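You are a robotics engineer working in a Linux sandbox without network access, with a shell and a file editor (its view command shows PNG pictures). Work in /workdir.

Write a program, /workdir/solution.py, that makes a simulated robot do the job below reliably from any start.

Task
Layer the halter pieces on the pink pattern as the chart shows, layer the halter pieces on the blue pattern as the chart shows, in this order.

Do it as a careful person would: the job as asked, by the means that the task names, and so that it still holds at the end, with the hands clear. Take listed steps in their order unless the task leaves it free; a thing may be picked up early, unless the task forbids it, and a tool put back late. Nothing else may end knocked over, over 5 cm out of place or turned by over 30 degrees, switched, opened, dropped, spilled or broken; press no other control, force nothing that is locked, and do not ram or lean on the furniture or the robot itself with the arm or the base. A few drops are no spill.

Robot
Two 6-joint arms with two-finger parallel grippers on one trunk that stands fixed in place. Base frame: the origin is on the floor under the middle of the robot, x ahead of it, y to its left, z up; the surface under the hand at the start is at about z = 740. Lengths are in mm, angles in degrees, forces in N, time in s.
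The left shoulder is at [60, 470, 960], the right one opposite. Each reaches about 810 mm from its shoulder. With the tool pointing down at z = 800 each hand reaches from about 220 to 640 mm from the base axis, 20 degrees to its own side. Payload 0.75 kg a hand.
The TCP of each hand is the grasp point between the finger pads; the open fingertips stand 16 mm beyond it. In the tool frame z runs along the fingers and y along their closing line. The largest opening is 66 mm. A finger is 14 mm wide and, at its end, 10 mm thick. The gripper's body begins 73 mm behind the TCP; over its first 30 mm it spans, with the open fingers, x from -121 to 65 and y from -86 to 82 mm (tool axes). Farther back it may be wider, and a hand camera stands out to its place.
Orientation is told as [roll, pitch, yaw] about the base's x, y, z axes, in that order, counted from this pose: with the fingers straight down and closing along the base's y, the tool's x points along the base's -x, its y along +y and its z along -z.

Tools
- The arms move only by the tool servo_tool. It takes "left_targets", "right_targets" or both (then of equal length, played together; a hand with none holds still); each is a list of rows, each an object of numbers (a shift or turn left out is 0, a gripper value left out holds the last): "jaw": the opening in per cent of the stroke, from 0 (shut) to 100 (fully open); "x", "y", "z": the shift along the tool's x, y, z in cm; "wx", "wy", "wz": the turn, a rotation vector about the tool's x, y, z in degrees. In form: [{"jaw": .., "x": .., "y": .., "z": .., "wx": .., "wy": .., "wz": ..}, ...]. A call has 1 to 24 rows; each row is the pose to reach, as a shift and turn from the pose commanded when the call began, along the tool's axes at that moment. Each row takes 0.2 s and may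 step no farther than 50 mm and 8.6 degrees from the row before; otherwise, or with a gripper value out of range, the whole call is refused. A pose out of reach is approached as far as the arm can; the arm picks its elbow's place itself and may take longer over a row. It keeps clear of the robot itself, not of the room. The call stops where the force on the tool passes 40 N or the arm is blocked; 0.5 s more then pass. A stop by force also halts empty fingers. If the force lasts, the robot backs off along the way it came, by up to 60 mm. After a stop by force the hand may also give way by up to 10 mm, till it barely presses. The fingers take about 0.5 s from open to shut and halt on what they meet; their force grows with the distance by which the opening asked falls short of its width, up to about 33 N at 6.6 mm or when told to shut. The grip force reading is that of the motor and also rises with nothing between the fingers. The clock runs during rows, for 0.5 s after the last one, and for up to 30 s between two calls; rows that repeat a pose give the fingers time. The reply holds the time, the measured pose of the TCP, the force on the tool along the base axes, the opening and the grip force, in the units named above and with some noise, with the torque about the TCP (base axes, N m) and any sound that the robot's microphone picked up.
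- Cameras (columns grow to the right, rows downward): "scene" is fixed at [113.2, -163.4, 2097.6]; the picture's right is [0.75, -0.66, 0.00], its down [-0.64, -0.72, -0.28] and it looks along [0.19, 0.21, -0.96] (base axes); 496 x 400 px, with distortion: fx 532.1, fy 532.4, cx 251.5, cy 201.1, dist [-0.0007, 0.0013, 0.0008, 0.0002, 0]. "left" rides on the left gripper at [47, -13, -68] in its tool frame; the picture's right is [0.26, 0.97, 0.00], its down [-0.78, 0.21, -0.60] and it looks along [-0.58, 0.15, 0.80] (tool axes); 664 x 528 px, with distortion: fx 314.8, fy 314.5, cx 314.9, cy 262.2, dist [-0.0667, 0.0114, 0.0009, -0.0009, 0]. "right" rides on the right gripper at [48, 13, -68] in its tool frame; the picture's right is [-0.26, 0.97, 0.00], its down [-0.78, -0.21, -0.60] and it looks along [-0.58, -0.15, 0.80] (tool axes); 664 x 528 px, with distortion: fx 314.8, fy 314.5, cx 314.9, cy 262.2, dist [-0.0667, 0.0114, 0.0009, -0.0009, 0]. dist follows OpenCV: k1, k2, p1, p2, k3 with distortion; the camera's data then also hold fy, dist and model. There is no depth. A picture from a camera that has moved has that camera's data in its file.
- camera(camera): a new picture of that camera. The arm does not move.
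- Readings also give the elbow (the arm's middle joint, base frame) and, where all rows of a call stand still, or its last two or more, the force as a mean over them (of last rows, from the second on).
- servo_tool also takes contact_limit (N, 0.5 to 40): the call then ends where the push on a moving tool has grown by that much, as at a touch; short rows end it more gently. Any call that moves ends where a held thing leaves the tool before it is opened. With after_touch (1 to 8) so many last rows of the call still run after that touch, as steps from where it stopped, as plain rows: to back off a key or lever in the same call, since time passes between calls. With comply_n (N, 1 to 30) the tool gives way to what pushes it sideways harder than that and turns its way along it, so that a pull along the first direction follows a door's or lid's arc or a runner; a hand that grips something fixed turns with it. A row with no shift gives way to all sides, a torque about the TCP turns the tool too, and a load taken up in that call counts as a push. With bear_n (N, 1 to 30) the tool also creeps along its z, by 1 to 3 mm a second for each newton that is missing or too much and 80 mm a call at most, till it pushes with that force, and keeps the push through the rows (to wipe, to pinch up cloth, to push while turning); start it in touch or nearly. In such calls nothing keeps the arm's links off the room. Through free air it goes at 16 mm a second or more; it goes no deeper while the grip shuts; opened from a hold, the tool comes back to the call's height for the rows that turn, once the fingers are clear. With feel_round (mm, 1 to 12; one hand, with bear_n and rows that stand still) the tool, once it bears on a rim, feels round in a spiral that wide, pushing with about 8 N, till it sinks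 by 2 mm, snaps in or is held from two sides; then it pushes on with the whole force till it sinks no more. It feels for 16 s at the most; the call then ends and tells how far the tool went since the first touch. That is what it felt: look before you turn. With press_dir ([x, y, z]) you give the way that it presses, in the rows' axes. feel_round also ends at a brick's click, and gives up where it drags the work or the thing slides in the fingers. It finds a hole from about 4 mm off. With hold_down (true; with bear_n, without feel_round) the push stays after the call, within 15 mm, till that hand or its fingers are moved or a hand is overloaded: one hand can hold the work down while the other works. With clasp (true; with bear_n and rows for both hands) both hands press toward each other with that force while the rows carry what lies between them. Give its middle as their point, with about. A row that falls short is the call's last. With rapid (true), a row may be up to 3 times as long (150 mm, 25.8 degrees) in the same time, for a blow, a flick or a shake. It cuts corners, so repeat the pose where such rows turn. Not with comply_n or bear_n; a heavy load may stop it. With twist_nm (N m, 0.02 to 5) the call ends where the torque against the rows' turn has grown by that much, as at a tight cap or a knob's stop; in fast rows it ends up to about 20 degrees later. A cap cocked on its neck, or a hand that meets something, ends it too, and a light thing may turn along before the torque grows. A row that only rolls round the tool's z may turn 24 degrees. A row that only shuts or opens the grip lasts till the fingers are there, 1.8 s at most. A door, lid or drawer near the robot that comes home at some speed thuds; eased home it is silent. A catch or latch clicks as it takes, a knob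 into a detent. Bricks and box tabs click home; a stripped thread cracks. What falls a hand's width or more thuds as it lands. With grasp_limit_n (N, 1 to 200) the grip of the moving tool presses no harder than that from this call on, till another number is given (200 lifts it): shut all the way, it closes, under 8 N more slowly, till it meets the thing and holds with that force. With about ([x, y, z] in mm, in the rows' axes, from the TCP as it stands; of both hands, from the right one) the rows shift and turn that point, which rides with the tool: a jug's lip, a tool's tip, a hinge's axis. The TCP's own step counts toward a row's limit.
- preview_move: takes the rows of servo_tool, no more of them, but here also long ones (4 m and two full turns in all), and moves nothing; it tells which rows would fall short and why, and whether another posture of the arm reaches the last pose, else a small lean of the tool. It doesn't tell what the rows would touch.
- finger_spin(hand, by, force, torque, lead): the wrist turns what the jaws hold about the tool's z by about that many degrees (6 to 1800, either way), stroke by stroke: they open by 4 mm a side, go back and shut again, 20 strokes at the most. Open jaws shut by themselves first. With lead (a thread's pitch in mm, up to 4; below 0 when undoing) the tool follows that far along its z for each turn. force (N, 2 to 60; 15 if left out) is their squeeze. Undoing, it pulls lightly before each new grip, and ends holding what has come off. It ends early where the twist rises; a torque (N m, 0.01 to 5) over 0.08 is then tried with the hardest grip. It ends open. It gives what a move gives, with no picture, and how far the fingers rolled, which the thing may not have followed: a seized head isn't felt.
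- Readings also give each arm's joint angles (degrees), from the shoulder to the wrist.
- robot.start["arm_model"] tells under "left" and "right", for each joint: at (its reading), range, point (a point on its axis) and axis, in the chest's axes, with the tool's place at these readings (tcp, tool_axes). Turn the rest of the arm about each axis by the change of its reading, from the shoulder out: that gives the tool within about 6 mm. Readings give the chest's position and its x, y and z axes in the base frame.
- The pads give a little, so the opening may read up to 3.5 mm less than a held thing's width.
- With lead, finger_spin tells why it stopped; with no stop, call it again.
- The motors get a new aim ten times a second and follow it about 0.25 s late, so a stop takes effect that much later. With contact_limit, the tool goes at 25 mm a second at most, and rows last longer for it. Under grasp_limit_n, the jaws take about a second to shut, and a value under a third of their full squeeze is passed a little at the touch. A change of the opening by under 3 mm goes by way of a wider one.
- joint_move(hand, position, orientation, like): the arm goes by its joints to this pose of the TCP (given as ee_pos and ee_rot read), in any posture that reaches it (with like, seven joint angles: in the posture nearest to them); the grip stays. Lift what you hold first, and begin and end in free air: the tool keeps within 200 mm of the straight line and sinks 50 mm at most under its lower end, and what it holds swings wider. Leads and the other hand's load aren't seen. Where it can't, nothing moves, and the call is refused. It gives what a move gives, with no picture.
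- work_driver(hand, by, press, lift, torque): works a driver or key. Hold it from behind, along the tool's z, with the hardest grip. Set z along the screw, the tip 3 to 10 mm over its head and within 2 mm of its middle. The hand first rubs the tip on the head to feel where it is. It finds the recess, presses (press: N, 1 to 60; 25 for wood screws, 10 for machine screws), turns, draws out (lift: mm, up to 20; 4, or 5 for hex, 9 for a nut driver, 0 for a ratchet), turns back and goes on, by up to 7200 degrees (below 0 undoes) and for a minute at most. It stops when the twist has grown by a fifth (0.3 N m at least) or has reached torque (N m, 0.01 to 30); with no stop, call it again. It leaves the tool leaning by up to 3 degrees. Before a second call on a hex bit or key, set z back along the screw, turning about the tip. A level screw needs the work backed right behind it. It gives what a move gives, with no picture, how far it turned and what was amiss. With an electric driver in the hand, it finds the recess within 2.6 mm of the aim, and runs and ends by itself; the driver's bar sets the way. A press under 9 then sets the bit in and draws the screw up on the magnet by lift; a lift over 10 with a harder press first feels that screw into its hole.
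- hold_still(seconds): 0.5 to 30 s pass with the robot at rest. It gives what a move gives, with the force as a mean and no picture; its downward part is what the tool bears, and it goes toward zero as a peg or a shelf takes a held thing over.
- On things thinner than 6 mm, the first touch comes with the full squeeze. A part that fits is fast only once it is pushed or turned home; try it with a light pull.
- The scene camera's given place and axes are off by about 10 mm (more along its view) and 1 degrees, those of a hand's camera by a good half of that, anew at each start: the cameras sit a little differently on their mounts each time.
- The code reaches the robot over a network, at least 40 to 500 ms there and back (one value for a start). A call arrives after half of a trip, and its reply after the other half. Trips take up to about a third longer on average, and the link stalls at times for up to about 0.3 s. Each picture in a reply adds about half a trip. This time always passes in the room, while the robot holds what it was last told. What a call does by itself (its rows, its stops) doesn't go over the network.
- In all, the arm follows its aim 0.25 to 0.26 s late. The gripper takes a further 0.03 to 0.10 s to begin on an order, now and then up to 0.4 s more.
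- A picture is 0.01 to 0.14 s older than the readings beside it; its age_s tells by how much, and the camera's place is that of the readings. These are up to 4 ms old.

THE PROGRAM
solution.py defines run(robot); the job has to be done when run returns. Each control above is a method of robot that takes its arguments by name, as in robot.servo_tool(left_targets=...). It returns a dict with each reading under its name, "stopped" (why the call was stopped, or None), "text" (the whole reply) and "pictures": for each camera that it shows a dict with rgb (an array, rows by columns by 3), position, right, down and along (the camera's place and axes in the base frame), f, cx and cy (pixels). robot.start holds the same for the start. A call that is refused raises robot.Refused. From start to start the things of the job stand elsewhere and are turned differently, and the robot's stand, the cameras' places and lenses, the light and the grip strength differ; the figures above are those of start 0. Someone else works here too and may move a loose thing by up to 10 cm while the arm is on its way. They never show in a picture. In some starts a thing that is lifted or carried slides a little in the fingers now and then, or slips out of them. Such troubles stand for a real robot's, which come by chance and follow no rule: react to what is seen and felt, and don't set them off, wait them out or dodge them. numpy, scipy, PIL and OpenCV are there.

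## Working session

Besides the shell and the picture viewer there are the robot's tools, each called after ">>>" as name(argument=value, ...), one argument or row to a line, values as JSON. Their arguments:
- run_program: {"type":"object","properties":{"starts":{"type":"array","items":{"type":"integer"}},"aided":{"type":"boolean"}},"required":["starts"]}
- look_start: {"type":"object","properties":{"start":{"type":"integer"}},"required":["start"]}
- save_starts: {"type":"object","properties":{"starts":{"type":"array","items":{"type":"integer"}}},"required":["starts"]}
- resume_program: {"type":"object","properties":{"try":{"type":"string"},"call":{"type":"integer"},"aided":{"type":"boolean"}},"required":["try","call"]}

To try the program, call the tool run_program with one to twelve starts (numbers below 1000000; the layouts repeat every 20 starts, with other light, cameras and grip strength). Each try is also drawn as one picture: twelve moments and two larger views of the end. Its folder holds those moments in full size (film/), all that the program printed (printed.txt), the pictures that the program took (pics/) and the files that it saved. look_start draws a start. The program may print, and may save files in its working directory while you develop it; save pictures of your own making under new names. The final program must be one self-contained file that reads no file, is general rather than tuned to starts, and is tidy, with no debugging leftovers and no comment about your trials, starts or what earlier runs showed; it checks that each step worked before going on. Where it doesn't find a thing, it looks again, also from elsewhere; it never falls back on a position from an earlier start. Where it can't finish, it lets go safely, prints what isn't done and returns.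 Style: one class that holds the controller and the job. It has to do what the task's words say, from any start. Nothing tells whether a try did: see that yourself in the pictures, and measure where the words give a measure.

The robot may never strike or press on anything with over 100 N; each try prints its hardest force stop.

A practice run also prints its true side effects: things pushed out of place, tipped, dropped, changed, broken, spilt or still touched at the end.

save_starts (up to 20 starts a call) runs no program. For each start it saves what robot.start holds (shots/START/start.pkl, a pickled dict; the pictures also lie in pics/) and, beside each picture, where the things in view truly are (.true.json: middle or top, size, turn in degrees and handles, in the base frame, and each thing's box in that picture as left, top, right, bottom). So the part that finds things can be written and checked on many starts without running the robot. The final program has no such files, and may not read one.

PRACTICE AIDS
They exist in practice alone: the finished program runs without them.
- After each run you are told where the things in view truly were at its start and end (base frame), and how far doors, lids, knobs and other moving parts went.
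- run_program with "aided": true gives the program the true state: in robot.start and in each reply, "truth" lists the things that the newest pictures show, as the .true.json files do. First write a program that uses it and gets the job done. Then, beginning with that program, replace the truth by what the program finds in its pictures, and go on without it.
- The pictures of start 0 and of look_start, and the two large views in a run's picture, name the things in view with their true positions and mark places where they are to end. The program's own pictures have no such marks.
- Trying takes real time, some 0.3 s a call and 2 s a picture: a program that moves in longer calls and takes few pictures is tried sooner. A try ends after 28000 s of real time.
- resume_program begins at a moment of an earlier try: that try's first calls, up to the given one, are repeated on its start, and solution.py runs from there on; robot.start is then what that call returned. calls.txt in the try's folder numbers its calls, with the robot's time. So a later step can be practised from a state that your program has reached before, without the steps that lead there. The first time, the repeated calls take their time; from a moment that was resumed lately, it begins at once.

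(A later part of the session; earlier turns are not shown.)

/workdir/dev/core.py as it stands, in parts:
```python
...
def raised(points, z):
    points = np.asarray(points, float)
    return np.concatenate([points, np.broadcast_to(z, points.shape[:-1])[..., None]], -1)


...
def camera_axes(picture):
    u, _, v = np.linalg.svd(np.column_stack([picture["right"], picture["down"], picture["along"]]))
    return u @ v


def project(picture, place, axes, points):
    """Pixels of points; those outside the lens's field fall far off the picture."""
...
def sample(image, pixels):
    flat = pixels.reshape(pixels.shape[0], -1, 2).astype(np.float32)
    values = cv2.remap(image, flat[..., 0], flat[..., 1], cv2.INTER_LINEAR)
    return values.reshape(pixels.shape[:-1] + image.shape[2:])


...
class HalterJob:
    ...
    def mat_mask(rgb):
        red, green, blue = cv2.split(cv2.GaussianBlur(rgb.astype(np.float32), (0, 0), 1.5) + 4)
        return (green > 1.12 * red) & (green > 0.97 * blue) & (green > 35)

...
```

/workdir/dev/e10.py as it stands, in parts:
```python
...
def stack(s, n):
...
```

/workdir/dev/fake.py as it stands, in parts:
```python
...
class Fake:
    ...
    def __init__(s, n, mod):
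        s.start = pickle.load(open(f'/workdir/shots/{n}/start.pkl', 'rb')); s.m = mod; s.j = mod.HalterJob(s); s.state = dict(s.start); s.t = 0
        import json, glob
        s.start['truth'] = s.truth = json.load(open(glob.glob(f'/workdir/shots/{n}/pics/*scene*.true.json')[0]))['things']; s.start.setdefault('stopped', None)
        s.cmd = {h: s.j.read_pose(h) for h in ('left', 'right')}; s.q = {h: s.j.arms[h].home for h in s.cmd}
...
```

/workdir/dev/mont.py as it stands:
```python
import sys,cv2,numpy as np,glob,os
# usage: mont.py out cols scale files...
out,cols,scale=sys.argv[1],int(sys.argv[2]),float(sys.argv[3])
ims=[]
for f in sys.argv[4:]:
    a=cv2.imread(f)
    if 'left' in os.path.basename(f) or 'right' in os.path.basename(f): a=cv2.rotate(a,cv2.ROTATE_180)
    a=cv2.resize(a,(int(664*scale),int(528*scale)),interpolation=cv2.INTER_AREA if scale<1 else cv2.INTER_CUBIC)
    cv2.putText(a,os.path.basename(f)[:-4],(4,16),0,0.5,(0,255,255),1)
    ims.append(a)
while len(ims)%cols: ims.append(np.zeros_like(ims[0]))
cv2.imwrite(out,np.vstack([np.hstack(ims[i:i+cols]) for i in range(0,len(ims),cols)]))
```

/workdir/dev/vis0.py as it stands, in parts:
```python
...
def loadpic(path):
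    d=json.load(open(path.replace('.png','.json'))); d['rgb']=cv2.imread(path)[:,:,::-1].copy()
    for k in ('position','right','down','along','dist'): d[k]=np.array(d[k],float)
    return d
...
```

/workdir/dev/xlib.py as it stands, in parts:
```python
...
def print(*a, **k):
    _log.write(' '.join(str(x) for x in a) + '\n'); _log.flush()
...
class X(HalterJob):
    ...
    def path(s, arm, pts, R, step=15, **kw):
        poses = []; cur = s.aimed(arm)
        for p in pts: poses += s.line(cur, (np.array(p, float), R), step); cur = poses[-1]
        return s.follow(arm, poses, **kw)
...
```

View /workdir/tmp/a.png

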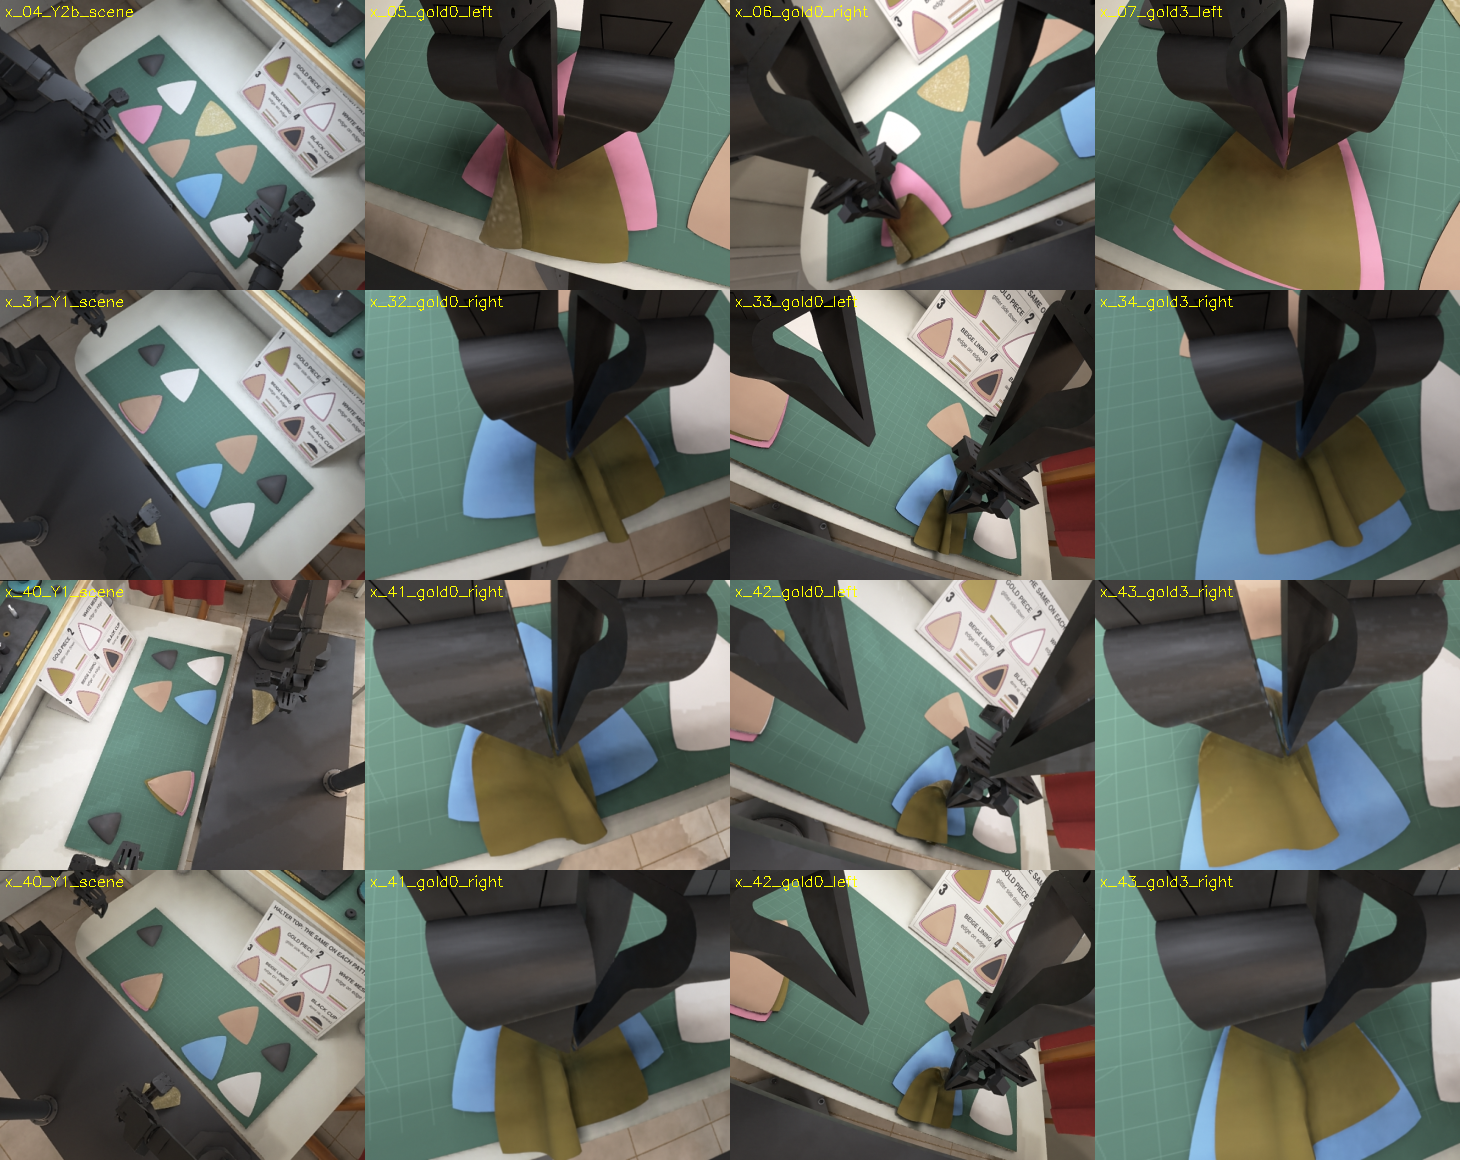

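```bash
cd /workdir; cat dev/e14.py | sed -n 1,200p | cut -c1-260 | tail -62; ls -d runs/01[6-9]* | tr '\n' ' '; for d in runs/018_* ; do echo == $d; grep -vE "land|^off|GRIPSTOP|   T " $d/log.txt | cut -c1-150 | head -14; done
```

```text
        if o > 0.5 and not stop: return REACH[k] + at[0], np.arcsin(R[2, 0])*-1
        s.grip(arm, [50]); s.move(arm, raised(g, 790))
        g = g - 2*U(phi)
    raise GiveUp('pinch')
def pitch(R): return np.arctan2(R[2, 0], -R[2, 2])
def tow(s, arm, c, k, goal, r, h, trailing, tilt1, floor=749, lead=0, scale=1.15, tag='', down=True, axle=28):
    phi0, phi1 = c[2] + HEAD[k], goal[2] + HEAD[k]; off = 0 if trailing else np.pi; tilt0 = pitch(s.aimed(arm)[1])
    N, phi = hermite(np.r_[c[:2] - axle*U(phi0), phi0], np.r_[goal[:2] - axle*U(phi1), phi1], lead, scale)
    L = axle + r - setback(h); H = N + L*U(phi).T; run = np.r_[0, np.cumsum(np.hypot(np.linalg.norm(np.diff(H, axis=0), axis=1), 60*np.diff(phi)))]
    ix = np.searchsorted(run, np.linspace(0, run[-1] - 1e-6, int(run[-1]/10) + 2)); rows = []
    for i in ix:
        p = raised(H[i], 749 + h + (floor - 749)*min(1, 2*run[i]/run[-1])); rows.append((p, lean(s, arm, p, phi[i] + off, tilt0 + (tilt1 - tilt0)*min(1, 1.3*run[i]/run[-1]))))
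    print('  tow', tag, 'len', int(np.linalg.norm(np.diff(N, axis=0), axis=1).sum()), 'Rmin', int(1/np.abs(np.diff(phi)/np.linalg.norm(np.diff(N, axis=0), axis=1)).max()), 'swing', np.degrees([phi.min() - phi[0], phi.max() - phi[0]]))
    m = len(rows)*2//3
    s.curve(arm, rows[:m], step=11, rest=1); s.snap(arm.name, tag + 'mid'); s.snap('scene', tag + 'mid')
    s.curve(arm, rows[m:], step=11, rest=1)
    if down:
        p = raised(goal[:2] + r*U(phi1), floor + 5); s.curve(arm, [(p, lean(s, arm, p, phi[-1] + off, tilt1))], step=6, rest=2)
        print('  hand miss', turned((s.tip_pose(arm)[0] - p)[:2], -phi1), round((s.tip_pose(arm)[0] - p)[2], 1), 'open', s.state[arm.name + '_opening'])
        v = s.look(arm); s.save(v.picture, arm.name, tag + 'end'); s.tell(tag + 'end', ['piece']); pickle.dump((v.picture, v.place, v.axes, s.robot.truth, s.tip_pose(arm)), open(f'v_{s.n-1:02d}_{tag}end.pkl', 'wb'))
        s.grip(arm, [30]); s.move(arm, p + [0, 0, 40], step=12, rest=0)
    return phi[-1]
def result(s, arm, name, goal, k, z, tag):
    c, tz = where(s, arm, name, goal[:2], z, tag); phi = goal[2] + HEAD[k]
    print('RESULT', tag, 'along/left', turned(c[:2] - goal[:2], -phi), 'true', turned(s.true - goal[:2], -phi), 'ang', round(np.degrees(wrap(c[2] - goal[2])), 1), s.fit)
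    if tz > z + 8: raise GiveUp('not flat')
    return c
def turn_over(s, arm, c, goal, h):
    r, _ = take(s, arm, c, 0, False); hinge = goal[:2] - 58*U(goal[2]); u = U(goal[2])
    phi = tow(s, arm, c, 0, np.r_[hinge - 58*u, goal[2] + np.pi], r, h, False, 0.0, tag='back', down=False) + np.pi
    def at(x, z, t): p = raised(hinge + x*u, 749 + z); return p, lean(s, arm, p, phi, D(t))
    s.curve(arm, [at(-30, h + 8, 5), at(30, 62, 15), at(60, 45, 20), at(85, 28, 20)], step=10, rest=1); s.snap(arm.name, 'over', ['gold'])
    s.grip(arm, [50]); s.curve(arm, [at(115, 70, 0)], step=15, rest=0)
def experiment(robot):
    import traceback
    s = X(Spy(robot)); rng = np.random.default_rng(int(robot.start['pictures']['left']['rgb'].sum()))
    for arm, pat, n in ((s.arms['left'], 'pink', 0), (s.arms['right'], 'blue', 1)):
        P = np.array(s.T(pat)['centre'][:2]); s.calib(arm, P + [60, 60*arm.side]); pp, _ = s.locate(arm, pat, P, 753); s.off = pp[:2] - P
        target = centroid(pp); gateL = np.r_[target[:2] + [53, 158], D(32)]; gateR = np.r_[target[:2] + [53, -158], D(-32)]; floor = 753
        def final(name, c, k, scale=1.15, lead=20):
            h = rng.choice([14, 40]); print('final h', h)
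            tr = not (n == 0 and k == 1); sg = -1 if tr else 1
            r, _ = take(s, arm, c, k, tr, D(15*sg) if c[0] < 320 else 0.0); tow(s, arm, c, k, target, r, h, tr, D(18*sg), floor, lead, scale, name + 'in'); result(s, arm, name, target, k, floor + 1.4, name + 'done')
        def shift(name, c, k, goal, scale=1.15, trailing=True):
            h = rng.choice([20, 50]); print('shift h', h)
            r, _ = take(s, arm, c, k, trailing); tow(s, arm, c, k, goal, r, h, trailing, 0.0, 750, 0, scale, name + 'to'); return result(s, arm, name, goal, k, 751, name + 'gate')
        for name in ('gold', 'mesh', 'lining'):
            try:
                var = int(rng.integers(2)); print('=====', pat, name, 'var', var)
                c, _ = where(s, arm, name, np.array(s.T(name, n)['centre'][:2]), 751, name)
                if name == 'gold':
                    turn_over(s, arm, c, gateL, (60, 80)[var]); c = result(s, arm, name, gateL, 0, 751, 'flipped'); final(name, c, 2)
                elif (name, n) == ('mesh', 0):
                    if var: final(name, shift(name, c, 2, np.r_[target[:2] + [90, -145], 0]), 1)
                    else: final(name, shift(name, c, 1, gateL + [-10, 0, 0], 1.0, False), 2)
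                elif (name, n) == ('lining', 1): final(name, shift(name, c, 1, gateL), 2)
                elif var: final(name, c, 1, 1.5, 10)
                else: final(name, shift(name, c, 0, np.r_[target[:2] + [75, -160], D(-10)]), 1)
            except Exception:
                print(traceback.format_exc()[-200:]); s.grip(arm, [50]); arm.aim = arm.q; s.move(arm, s.aimed(arm)[0] + [20, 0, 60])
            floor += 1.4
        s.move(arm, s.aimed(arm)[0]*[1, 1, 0] + [0, 0, 900], rest=0); s.move(arm, [330, 400*arm.side, 930], tool_axes(0))
runs/016_start5 runs/016_start6 runs/017_start10 runs/017_start4 runs/017_start5 runs/017_start6 runs/017_start8 runs/017_start9 runs/018_start1 runs/018_start10 runs/018_start3 runs/018_start4 runs/018_start5 runs/018_start6 runs/018_start8 runs/018_start9 runs/019_start15 runs/019_start3 runs/019_start4 runs/019_start5 runs/019_start6 runs/019_start8 == runs/018_start1
  pattern [309.3 140.5] -0.1 71 71 true [312. 143.]
===== pink gold var 0
PINCH 0 [-6.8 -0.8] z 749.2 stops 1 1.4 tilt 0
  tow back len 107 Rmin 46 swing [ 0.  49.1]
RESULT flipped along/left [10.8 -4.3] true [ 9.8 -5. ] ang 0.9 fit 96/99 top 753.0
final h 14
PINCH 2 [-6.8 -0.9] z 749.3 stops 1 1.3 tilt 0
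  tow goldin len 174 Rmin 206 swing [-32.9   0. ]
  hand miss [1.4 1.9] 0.1 open 1.3
RESULT golddone along/left [-1.4  4.2] true [0.9 0.5] ang 1.1 fit 52/91 top 774.0
^^^^^^^^^^^^^^^^^^^^^^^^^^^^^^^^^^^^^^^^^
  File "solution.py", line 726, in result
    if tz > z + 8: raise GiveUp('not flat')
                   ^^^^^^^^^^^^^^^^^^^^^^^^
== runs/018_start10
  pattern [310.1 141.2] -0.0 74 74 true [312. 143.]
===== pink gold var 0
PINCH 0 [-5.9 -1.2] z 748.1 stops 1 1.5 tilt 0
  tow back len 107 Rmin 46 swing [ 0.  49.1]
RESULT flipped along/left [14.7 -4.3] true [13.5 -4.9] ang -4.1 fit 111/114 top 761.0
~^^^^^^^^^^^^^^^^^^^^^^^^^^^^^^^^^^^^^^^^
  File "solution.py", line 726, in result
    if tz > z + 8: raise GiveUp('not flat')
                   ^^^^^^^^^^^^^^^^^^^^^^^^
<run_path>.GiveUp: not flat

===== pink mesh var 0
shift h 50
PINCH 1 [-10.8   2.1] z 748.8 stops 1 2.1 tilt 0
== runs/018_start3
  pattern [310.  137.6] -0.0 77 78 true [312. 143.]
===== pink gold var 1
PINCH 0 [-7.3 -1.6] z 749.9 stops 1 2.1 tilt 0
  tow back len 107 Rmin 46 swing [ 0.  49.1]
RESULT flipped along/left [ 37.5 -25.9] true [ 36.3 -25. ] ang 9.3 fit 67/120 top 775.0
~^^^^^^^^^^^^^^^^^^^^^^^^^^^^^^^^^^^^^^^^
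  File "solution.py", line 726, in result
    if tz > z + 8: raise GiveUp('not flat')
                   ^^^^^^^^^^^^^^^^^^^^^^^^
<run_path>.GiveUp: not flat

===== pink mesh var 0
shift h 50
PINCH 1 [-8.1 -2.2] z 750.0 stops 1 2.1 tilt 0
== runs/018_start4
  pattern [311.8 139.3] 0.0 83 83 true [312. 143.]
===== pink gold var 0
PINCH 0 [-6.9 -0.4] z 749.1 stops 1 2.2 tilt 0
  tow back len 107 Rmin 46 swing [ 0.  49.1]
RESULT flipped along/left [22.9 -4.4] true [22.  -4.3] ang 2.9 fit 108/118 top 758.0
final h 40
PINCH 2 [-6.8  2.8] z 749.2 stops 1 1.8 tilt 0
  tow goldin len 184 Rmin 196 swing [-34.8   0. ]
  hand miss [-0.7  0.8] 0.6 open 1.5
RESULT golddone along/left [-5.4 -0.1] true [-3.9 -1.3] ang 122.2 fit 47/120 top 773.0
^^^^^^^^^^^^^^^^^^^^^^^^^^^^^^^^^^^^^^^^^
  File "solution.py", line 726, in result
    if tz > z + 8: raise GiveUp('not flat')
                   ^^^^^^^^^^^^^^^^^^^^^^^^
== runs/018_start5
  pattern [313.4 144. ] -0.1 74 74 true [312. 143.]
===== pink gold var 0
PINCH 0 [-8.1 -1.9] z 750.3 stops 1 3.0 tilt 0
  tow back len 107 Rmin 46 swing [ 0.  49.1]
RESULT flipped along/left [23.  -0.9] true [21.9 -0.8] ang 0.1 fit 109/120 top 759.0
final h 40
PINCH 2 [-4.5  3.6] z 750.0 stops 1 1.6 tilt 0
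  tow goldin len 186 Rmin 230 swing [-32.   0.]
  hand miss [ 0.3 -1. ] -1.5 open 1.2
RESULT golddone along/left [-3. -1.] true [-1.1 -1.9] ang -0.2 fit 61/94 top 769.0
^^^^^^^^^^^^^^^^^^^^^^^^^^^^^^^^^^^^^^^^^
  File "solution.py", line 726, in result
    if tz > z + 8: raise GiveUp('not flat')
                   ^^^^^^^^^^^^^^^^^^^^^^^^
== runs/018_start6
  pattern [310.1 143.1] -0.0 69 69 true [312. 143.]
===== pink gold var 0
PINCH 0 [-7.7 -1.1] z 749.3 stops 1 2.2 tilt 0
  tow back len 107 Rmin 46 swing [ 0.  49.1]
RESULT flipped along/left [25.5 -5.5] true [24.6 -5.9] ang 1.8 fit 61/120 top 763.0
~^^^^^^^^^^^^^^^^^^^^^^^^^^^^^^^^^^^^^^^^
  File "solution.py", line 726, in result
    if tz > z + 8: raise GiveUp('not flat')
                   ^^^^^^^^^^^^^^^^^^^^^^^^
<run_path>.GiveUp: not flat

===== pink mesh var 0
shift h 50
PINCH 1 [-10.3  -0.1] z 749.6 stops 1 1.8 tilt 0
== runs/018_start8
  pattern [312.8 141. ] -0.0 72 72 true [312. 143.]
===== pink gold var 1
PINCH 0 [-7.8 -1.4] z 750.2 stops 1 1.8 tilt 0
  tow back len 107 Rmin 46 swing [ 0.  49.1]
RESULT flipped along/left [13.8  4.9] true [13.5  4.6] ang -1.4 fit 98/111 top 753.0
final h 14
PINCH 2 [-7.6  1. ] z 750.3 stops 0 1.9 tilt 0
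  tow goldin len 183 Rmin 204 swing [-30.6   0. ]
  hand miss [0.3 1.6] 1.0 open 1.9
RESULT golddone along/left [-1.4  4.3] true [-0.2  2.2] ang 1.6 fit 64/100 top 771.0
^^^^^^^^^^^^^^^^^^^^^^^^^^^^^^^^^^^^^^^^^
  File "solution.py", line 726, in result
    if tz > z + 8: raise GiveUp('not flat')
                   ^^^^^^^^^^^^^^^^^^^^^^^^
== runs/018_start9
  pattern [311.6 139.7] -0.1 72 72 true [312. 143.]
===== pink gold var 1
PINCH 0 [-5.5 -8.3] z 748.9 stops 1 1.1 tilt 0
  tow back len 107 Rmin 46 swing [ 0.  49.1]
RESULT flipped along/left [ 2.  -3.3] true [ 1.5 -3.3] ang -3.5 fit 88/91 top 753.0
final h 40
PINCH 2 [-7.1  0.9] z 749.2 stops 0 1.5 tilt 0
  tow goldin len 169 Rmin 172 swing [-28.5   0.4]
  hand miss [ 0.9 -0.2] 0.5 open 1.3
RESULT golddone along/left [-3.9 -0.6] true [-2.  -2.4] ang 121.3 fit 43/92 top 774.0
^^^^^^^^^^^^^^^^^^^^^^^^^^^^^^^^^^^^^^^^^
  File "solution.py", line 726, in result
    if tz > z + 8: raise GiveUp('not flat')
                   ^^^^^^^^^^^^^^^^^^^^^^^^
```

```bash
cd /workdir; cat dev/crop.py; python dev/crop.py tmp/a.png 4 1.0 200 250 560 528 $(for n in 1 3 5 2; do ls runs/021_start$n/x_*meshdone*left.png runs/021_start$n/x_*liningdone*left.png; done; ls runs/021_start0/x_*{meshdone,liningdone}*.png)
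```

```text
import sys,cv2,numpy as np,os
# crop.py out cols scale x0 y0 x1 y1 files   (crop after rotating)
out,cols,scale=sys.argv[1],int(sys.argv[2]),float(sys.argv[3]); x0,y0,x1,y1=map(int,sys.argv[4:8]); ims=[]
for f in sys.argv[8:]:
    a=cv2.imread(f)
    if 'left' in os.path.basename(f) or 'right' in os.path.basename(f): a=cv2.rotate(a,cv2.ROTATE_180)
    a=cv2.resize(a[y0:y1,x0:x1],None,fx=scale,fy=scale,interpolation=cv2.INTER_AREA if scale<1 else cv2.INTER_CUBIC)
    a=(255*(a/255.)**0.8).astype(np.uint8)
    cv2.putText(a,f.split('/')[-2][4:].replace('start','s')+' '+os.path.basename(f)[2:-4],(4,14),0,0.45,(0,255,255),1); ims.append(a)
while len(ims)%cols: ims.append(np.zeros_like(ims[0]))
cv2.imwrite(out,np.vstack([np.hstack(ims[i:i+cols]) for i in range(0,len(ims),cols)]))
```

View /workdir/tmp/a.png

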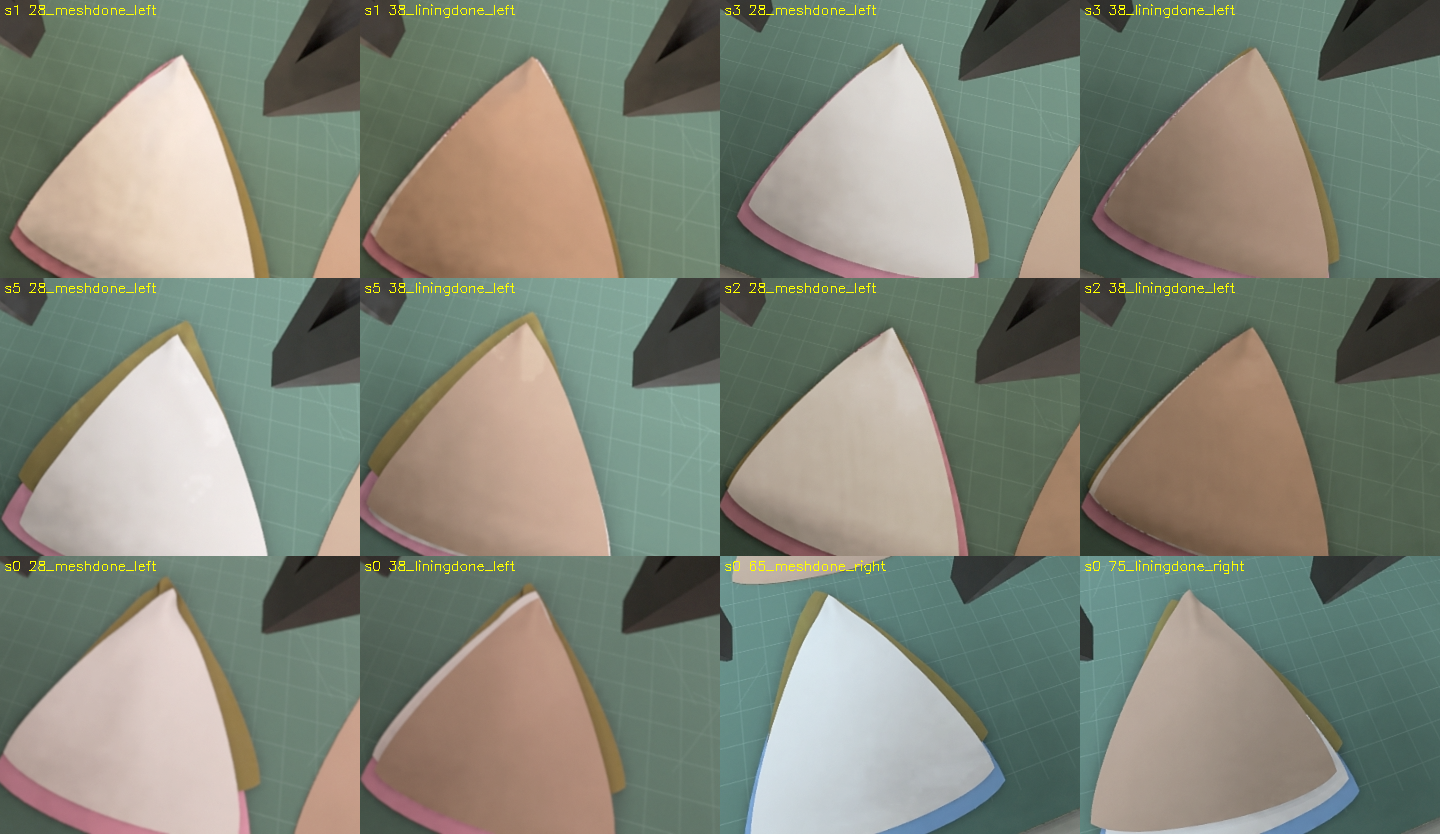

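```bash
cd /workdir; python dev/mont.py tmp/a.png 4 0.55 runs/021_start5/x_{20,21,26,27}_* runs/021_start1/x_{30,31,36,37}_* runs/021_start16/x_{30,31,36,37}_* 
```

```text
(no output)
```

View /workdir/tmp/a.png

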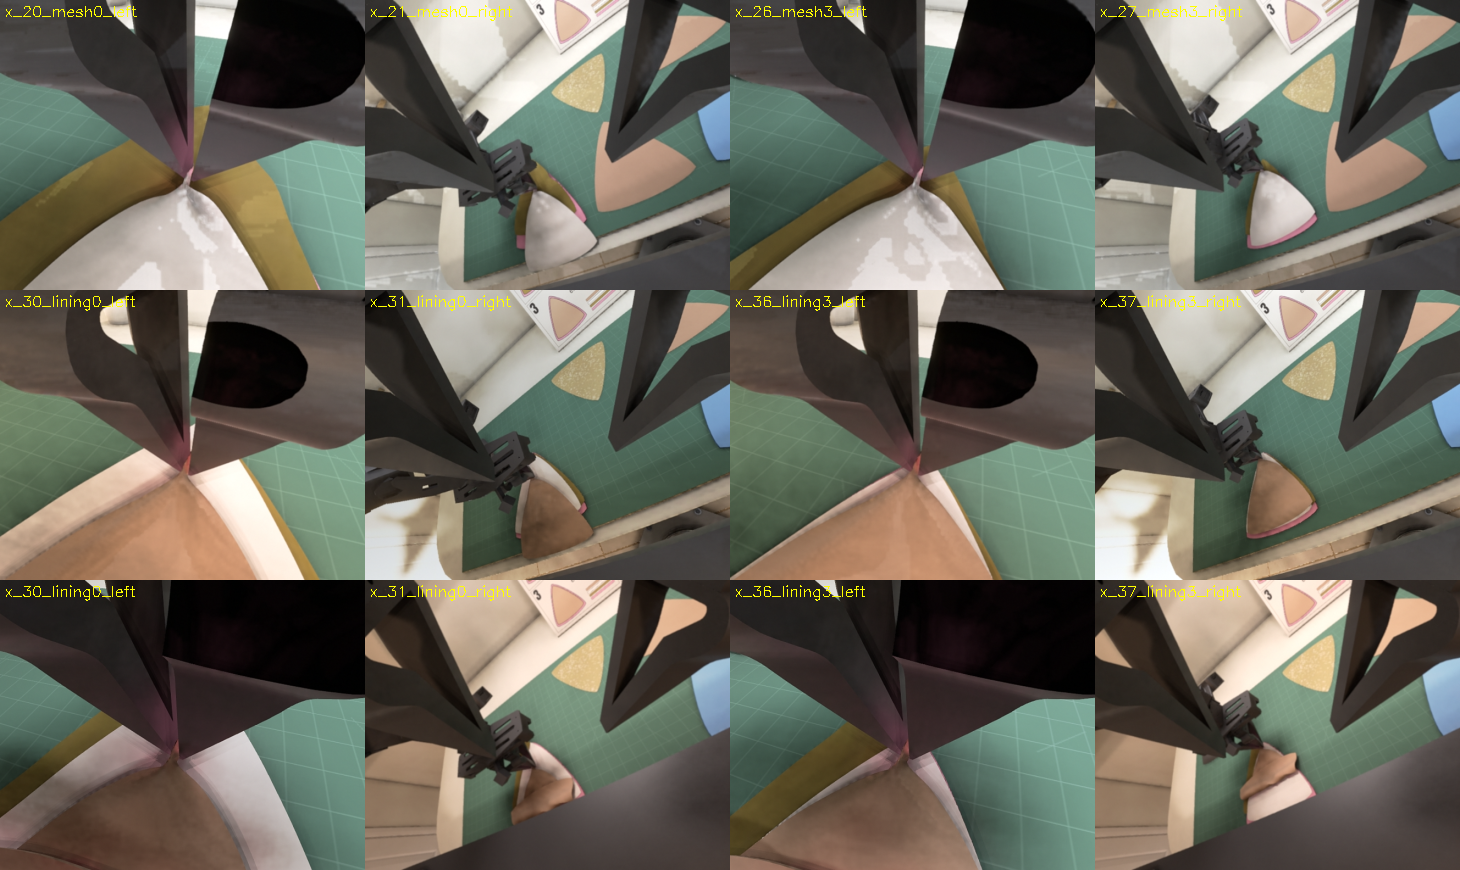

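```bash
cd /workdir; cat > tmp/col.py <<'E'
import sys,glob,pickle,numpy as np,cv2,collections
sys.path.insert(0,'dev'); from core import *
np.set_printoptions(precision=2,suppress=True,linewidth=170)
S=collections.defaultdict(list)
for f in sorted(glob.glob('runs/0[12]*/v_*.pkl')):
    d=pickle.load(open(f,'rb')); pic,place,axes,truth=d[:4]
    if 'end' in f or truth is None: continue
    rgb=pic['rgb'].astype(np.float32); mat=HalterJob.mat_mask(pic['rgb'])
    if mat.sum()<5000: continue
    m=np.median(rgb[mat],0)
    g=np.stack(np.meshgrid(np.arange(-16,17,1.),np.arange(-16,17,1.)),-1)
    for t in truth:
        n=t['name'].split()[0]; c=np.array(t['centre'])
        if n not in('gold','mesh','lining','pink','blue','triangle'): continue
        if any(o is not t and np.linalg.norm(np.array(o['centre'][:2])-c[:2])<110 and o['centre'][2]>=c[2] and 'board' not in o['name'] for o in truth): continue
        if n!='triangle' and t.get('top_z',0)>765: continue
        px=project(pic,place,axes,raised(g+c[:2],c[2]+(12 if n=='triangle' else 0)))
        if not((px>3)&(px<[660,524])).all() or np.linalg.norm(c[:2]-place[:2])>260: continue
        v=sample(rgb,px).reshape(-1,3)
        if n!='triangle' and (v.max(1)<0.9*m.max()).mean()>0.02 and not(n=='gold' and c[2]>752): continue
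        if n=='triangle' and px[...,1].max()>215: continue
        if n=='gold': n='glitter' if ('done' not in f and 'flipped' not in f and t.get('top_z',0)<751.5) else 'olive' if c[2]>752.5 or 'flipped' in f and np.linalg.norm(c[:2]-place[:2])<90 else 'g?'
        l=np.log(np.median(v,0)+5)-np.log(m+5)
        S[n].append(np.r_[l[0]-l[1],l[2]-l[1],l[1],np.std(np.log(v.sum(1)+15)-cv2.GaussianBlur(np.log(v.sum(1)+15).reshape(33,33),(0,0),3).ravel())*10,np.median(v,0).max()/100,m/100])
for n,v in S.items():
    v=np.array(v); print(n,len(v)); 
    for p in(1,50,99): print('   ',p,np.percentile(v,p,axis=0))
E
python tmp/col.py; cat dev/e13.py | cut -c1-250
```

```text
glitter 77
    1 [ 0.34 -0.21  0.02  0.26  1.32  0.66  0.85  0.71]
    50 [ 0.39 -0.14  0.31  0.43  1.84  0.86  1.14  0.99]
    99 [ 0.42 -0.1   0.67  0.62  2.37  1.14  1.52  1.37]
olive 37
    1 [ 0.39 -0.49 -0.18  0.05  0.94  0.65  0.82  0.65]
    50 [ 0.4  -0.43 -0.04  0.08  1.25  0.84  1.1   0.98]
    99 [ 0.45 -0.15  0.2   0.47  1.66  1.03  1.36  1.23]
mesh 137
    1 [0.26 0.05 0.25 0.01 1.73 0.65 0.83 0.7 ]
    50 [0.31 0.09 0.58 0.03 2.14 0.85 1.13 1.  ]
    99 [0.35 0.19 0.79 0.13 2.55 1.11 1.45 1.31]
lining 118
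    1 [ 0.4  -0.08 -0.02  0.03  1.29  0.7   0.88  0.69]
    50 [ 0.48 -0.04  0.21  0.05  1.8   0.92  1.21  1.08]
    99 [0.52 0.02 0.45 0.12 2.32 1.13 1.47 1.33]
blue 27
    1 [0.   0.27 0.17 0.03 1.63 0.73 0.95 0.77]
    50 [0.02 0.35 0.29 0.04 1.99 0.92 1.21 1.07]
    99 [0.04 0.38 0.42 0.07 2.48 1.13 1.48 1.34]
triangle 27
    1 [ 0.3   0.1  -0.77  0.08  0.54  0.67  0.87  0.72]
    50 [ 0.32  0.12 -0.58  0.14  0.7   0.89  1.21  1.07]
    99 [ 0.34  0.14 -0.35  0.26  0.85  1.1   1.42  1.27]
pink 10
    1 [0.64 0.23 0.08 0.04 1.84 0.74 0.94 0.75]
    50 [0.68 0.26 0.16 0.05 2.04 0.86 1.11 0.98]
    99 [0.71 0.28 0.3  0.1  2.47 1.1  1.45 1.31]
END = ((104, 0, 46, 0, 0), (130, 0, 20, 0, 0), (144, 0, 5, 0, 0))
S = dict(
 U1=((10, 0, 125, 0, 0), (15, 0, 100, 0, 0), (60, 0, 75, 0, 0)) + END,
 U2=((-25, 0, 125, 0, 0), (-20, 0, 105, 0, 0), (30, 0, 98, 0, 0), (75, 0, 85, 0, 0), (115, 0, 58, 0, 0), (138, 0, 25, 0, 0), (144, 0, 5, 0, 0)),
 U3=((5, 0, 125, 0, 0), (10, 0, 105, 0, 0), (22, 30, 96, 0, 0), (36, -30, 90, 0, 0), (50, 30, 84, 0, 0), (64, -30, 77, 0, 0), (85, 15, 65, 0, 0)) + END,
 U4=((5, 0, 125, 0, 0), (10, 0, 105, 0, 0), (22, 0, 96, 0, 40), (36, 0, 90, 0, -40), (50, 0, 84, 0, 40), (64, 0, 77, 0, -40), (85, 0, 65, 0, 0)) + END,
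 U5=((10, 0, 125, 38, 0), (15, 0, 88, 38, 0), (60, 0, 66, 38, 0), (104, 0, 42, 15, 0)) + END[1:],
 U6=((10, 0, 145, -30, 0), (15, 0, 118, -30, 0), (65, 0, 92, -30, 0), (108, 0, 56, -20, 0), (132, 0, 24, -10, 0), (144, 0, 5, 0, 0)),
 U7=((45, 0, 130, 0, 0), (40, 0, 100, 0, 0), (10, 0, 80, 0, 0), (-10, 0, 62, 0, 0), (40, 0, 62, 0, 0), (100, 0, 62, 0, 0), (135, 0, 50, 0, 0), (160, 0, 20, 0, 0), (168, 0, 5, 0, 0)),
 U8=((0, 0, 125, 0, 0), (25, 0, 100, 0, 0), (65, 0, 75, 0, 0)) + END,
 F1=((-15, 0, 130, 0, 0), (-15, 0, 105, 0, 0), (-5, 0, 85, 0, 0), (30, 0, 65, 0, 0), (70, 0, 45, 0, 0), (115, 0, 22, 0, 0)))
def experiment(robot):
    s = X(Spy(robot)); rng = np.random.default_rng(int(robot.start['pictures']['left']['rgb'].sum()))
    arm = s.arms['right']; h = 'right'; P = np.array(s.T('blue')['centre'][:2]); s.calib(arm, P + [60, -60])
    for name, k in (('lining', 0), ('gold', 1), ('lining', 1), ('mesh', 1)):
        near = np.array(s.T(name, k)['centre'][:2]); pose, tz = s.locate(arm, name, near, 751); u = turned([1, 0], pose[2]); sg = -np.sign(u[0])
        if tz > 752: continue
        t0 = s.reach_tilt(arm, raised(placed([70, 0], pose), 750)); R = tool_axes(0, t0); d0 = np.degrees(t0)
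        ok, g, z = s.straddle(arm, pose, 7, R)
        if not ok: s.grip(arm, [50]); s.move(arm, raised(g, 850)); continue
        def way(pts): return [(raised(p, z + dz), tool_axes(D(yw), s.reach_tilt(arm, raised(p, z + dz), D(yw), D(t)))) for p, dz, t, yw in pts]
        s.curve(arm, way([(g - u*a, b, 0, 0) for a, b in ((30, 45), (70, 95), (80, 150))]), step=12, rest=0)
        for var in rng.permutation(list(S)):
            d = np.array([-sg, 0.0]) * (-1 if var[0] == 'F' else 1); v = turned(d, np.pi/2); b = np.array([250.0 if d[0] > 0 else 400, -40.0])
            pts = [(b + d*a + v*l, dz, -sg*c, yw) for a, l, dz, c, yw in S[var]]
            s.curve(arm, way([(pts[0][0], 150, pts[0][2], 0)]), step=20, rest=0); s.curve(arm, way(pts[:1]), rest=2); hang = s.shape(arm, name, 'hang' + var)
            s.curve(arm, way(pts[1:]), step=45 if var == 'U8' else 9, rest=1)
            print('R', name, k, var, hang.split('/')[0], s.flatness(arm, name, 'end' + var, d)); e = pts[-1][0]
            s.curve(arm, way([(e - d*30, 48, 0, 0), (e - d*85, 105, 0, 0), (e - d*95, 150, 0, 0)]), step=14, rest=0)
            if s.state[h + '_opening'] < 0.5: print('LOST'); break
        s.curve(arm, way([([320, -210], 160, 0, 0), ([320, -210], 90, 0, 0)]), step=25, rest=0); s.grip(arm, [50]); s.move(arm, [350, -150, 900])
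```

```bash
cd /workdir; grep -l "cup" dev/e*.py; cat dev/e11.py | cut -c1-260; grep -vE "land|^off" runs/014_start1/log.txt | cut -c1-170 | head -30; ls runs/014_start1 | tr '\n' ' '; python - <<'E'
import json,glob
t=json.load(open(glob.glob('/workdir/shots/1/pics/*scene*.true.json')[0]))
print([k for k in t]); 
for x in t['things']:
    if 'cup' in x['name'] or 'pink' in x['name']: print(x)
E
```

```text
dev/e10.py
dev/e14.py
def experiment(robot):
    s = X(Spy(robot)); rng = np.random.default_rng(int(robot.start['pictures']['left']['rgb'].sum()))
    for arm, pat, ks in ((s.arms['left'], 'pink', (0, 0)), (s.arms['right'], 'blue', (1, 1, 0, 1))):
        h = arm.name; P = np.array(s.T(pat)['centre'][:2]); s.calib(arm, P + [60, 60*arm.side])
        for name, k in zip(('gold', 'mesh', 'lining', 'lining'), ks):
            near = np.array(s.T(name, k)['centre'][:2]); pose, tz = s.locate(arm, name, near, 751); u = turned([1, 0], pose[2])
            if tz > 752: continue
            sg = -np.sign(u[0]); st = rng.choice([3, 6]); cock = rng.choice([0, 20]); lift = rng.choice(list('ABC'))
            t0 = s.reach_tilt(arm, raised(placed([70, 0], pose), 750), 0, D(cock*sg)); R = tool_axes(0, t0); d0 = np.degrees(t0)
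            ok, g, z = s.straddle(arm, pose, st, R)
            if not ok: print('R', name, st, 'cock', cock, 'FAILED'); s.grip(arm, [50]); s.move(arm, raised(g, 850)); continue
            def way(pts): return [(raised(p, z + dz), tool_axes(0, s.reach_tilt(arm, raised(p, z + dz), 0, D(t)))) for p, dz, t in pts]
            pts = dict(A=((30, 45), (100, 105), (110, 150)), B=((25, 45), (70, 100), (80, 150)), C=((45, 50), (110, 85), (125, 150)))[lift]
            if name == 'gold' and k == 1: pts = [(min(a, 90), b) for a, b in pts]
            s.curve(arm, way([(g - u*a, b, d0*(i == 0)) for i, (a, b) in enumerate(pts)]), step=12, rest=3); out = [s.shape(arm, name, f'{name}0')]
            c = np.array([330, near[1]*0.6 + 0.4*arm.side*250])
            s.curve(arm, way([(c, 170, 0)]), step=25, rest=3); out.append(s.shape(arm, name, f'{name}1'))
            for t in (15, 30):
                s.curve(arm, way([(c, 170, d0 + sg*t if abs(d0 + sg*t) < 42 else d0)]), rest=3); out.append(s.shape(arm, name, f'{name}t{t}'))
            print('R', name[:4], f'st{st} at{s.at[0]:.0f},{s.at[1]:.0f} cock{d0*sg:.0f} {lift} stops{s.stops}', *out)
            b = g - u*144
            if name == 'gold' and k == 1: b = b + u*40
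            s.curve(arm, way([(b + u*10, 150, 0)]), step=25, rest=0)
            s.curve(arm, way([(b + u*a, dz, d0*(a > 90)) for a, dz in ((10, 125), (15, 100), (60, 75), (104, 46), (130, 20), (144, 5))]), rest=1)
            s.grip(arm, [40]); s.curve(arm, way([(b + u*144, 50, d0)]), step=15, rest=0)
        s.move(arm, [330, 400*arm.side, 930], tool_axes(0))
start 1
  pattern [309.4 140.5] -0.1 70 70 true [312. 143.]
  shut     t=36 l tip [530.8 317.3 749.2] miss [1.5 3.8 3.5] Fz 11.5 open 4.5 11.3 
   T cupshut tria [481, 317, 765] [[454 266 751] [538 319 753] [454 365 751] [442 345 753]] 781.0
   T cupshut tria [476, -376, 763] [[457 -425 751] [540 -376 751] [443 -325 751] [441 -422 751]] 777.0
  up       t=40 l tip [529.5 312.8 858.4] miss [ 0.1 -0.7 -0.6] Fz -7.5 open 4.3 11.1 
   T cupup tria [479, 313, 874] [[452 262 861] [538 315 863] [452 359 860] [441 349 863]] 890.0
   T cuplow tria [479, 313, 804] [[451 263 790] [537 315 793] [446 361 791] [441 349 793]] 820.0
   T cupdown tria [479, 313, 770] [[451 263 756] [537 315 758] [452 360 756] [441 349 759]] 786.0
   T cupdone tria [475, 314, 763] [[458 266 751] [539 316 751] [442 364 751] [442 268 751]] 777.0
  pattern [ 309.3 -206.2] 0.0 73 73 true [ 312. -203.]
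  shut     t=85 r tip [ 519.5 -380.6  749.5] miss [ 2.3 -1.4  3. ] Fz 8.8 open 4.4 11.4 
   T cupshut tria [482, -377, 768] [[452 -425 753] [542 -378 758] [455 -329 753] [444 -406 759]] 787.0
  up       t=90 r tip [ 515.5 -381.2  860.8] miss [-1.8 -2.   1.2] Fz -6.9 open 4.4 11.5 
   T cupup tria [478, -378, 879] [[447 -423 865] [538 -378 868] [448 -334 862] [438 -350 873]] 898.0
   T cuplow tria [479, -375, 809] [[448 -421 794] [539 -375 798] [449 -331 792] [439 -347 802]] 828.0
   T cupdown tria [479, -376, 772] [[449 -421 758] [540 -376 761] [449 -331 755] [440 -347 766]] 791.0
   T cupdone tria [474, -374, 763] [[455 -421 751] [539 -376 752] [444 -322 751] [438 -418 751]] 777.0
calls.txt cup0.pkl cup1.pkl film.png log.txt printed.txt solution.py x_00_cup_left.png x_01_cupland8_left.png x_02_cupshut_left.png x_03_cupup_left.png x_04_cuplow_left.png x_05_cupdown_left.png x_06_cupdone_left.png x_07_cup_right.png x_08_cupland20_right.png x_09_cupshut_right.png x_10_cupup_right.png x_11_cuplow_right.png x_12_cupdown_right.png x_13_cupdone_right.png ['time_s', 'things']
{'name': 'triangle cup', 'centre': [476.0, 316.0, 763.0], 'corners': [[458.0, 267.0, 751.0], [540.0, 316.0, 751.0], [444.0, 367.0, 751.0], [441.0, 270.0, 751.0]], 'top_z': 777.0, 'box': [261, 136, 276, 146]}
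{'name': 'triangle cup', 'centre': [476.0, -376.0, 763.0], 'corners': [[443.0, -427.0, 751.0], [540.0, -376.0, 751.0], [457.0, -328.0, 751.0], [441.0, -330.0, 751.0]], 'top_z': 777.0, 'box': [282, 334, 340, 387]}
{'name': 'pink pattern', 'centre': [312.0, 143.0, 751.0], 'size': [156.0, 160.0, 4.0], 'yaw': -90.0, 'tilt': 0, 'foot_top_z': [749.0, 753.0], 'box': [175, 166, 226, 205]}
```

```bash
cd /workdir; python - <<'E'
import sys,glob,pickle,numpy as np,cv2
sys.path.insert(0,'dev'); from core import *
ims=[]
for n in range(20):
    s=pickle.load(open(f'shots/{n}/start.pkl','rb')); p=s['pictures']['scene']; im=p['rgb'][:,:,::-1].copy()
    ys=np.linspace(-450,450,30); px=project(p,np.array(p['position']),camera_axes(p),np.column_stack([152+0*ys,ys,818+0*ys]))
    for q in px: cv2.circle(im,tuple(int(v) for v in q),2,(0,0,255),-1)
    cv2.putText(im,str(n),(5,30),0,1,(0,255,255),2); ims.append(cv2.resize(im,(372,300),interpolation=cv2.INTER_AREA))
cv2.imwrite('tmp/a.png',np.vstack([np.hstack(ims[i:i+5]) for i in range(0,20,5)]))
E
```

```text
(no output)
```

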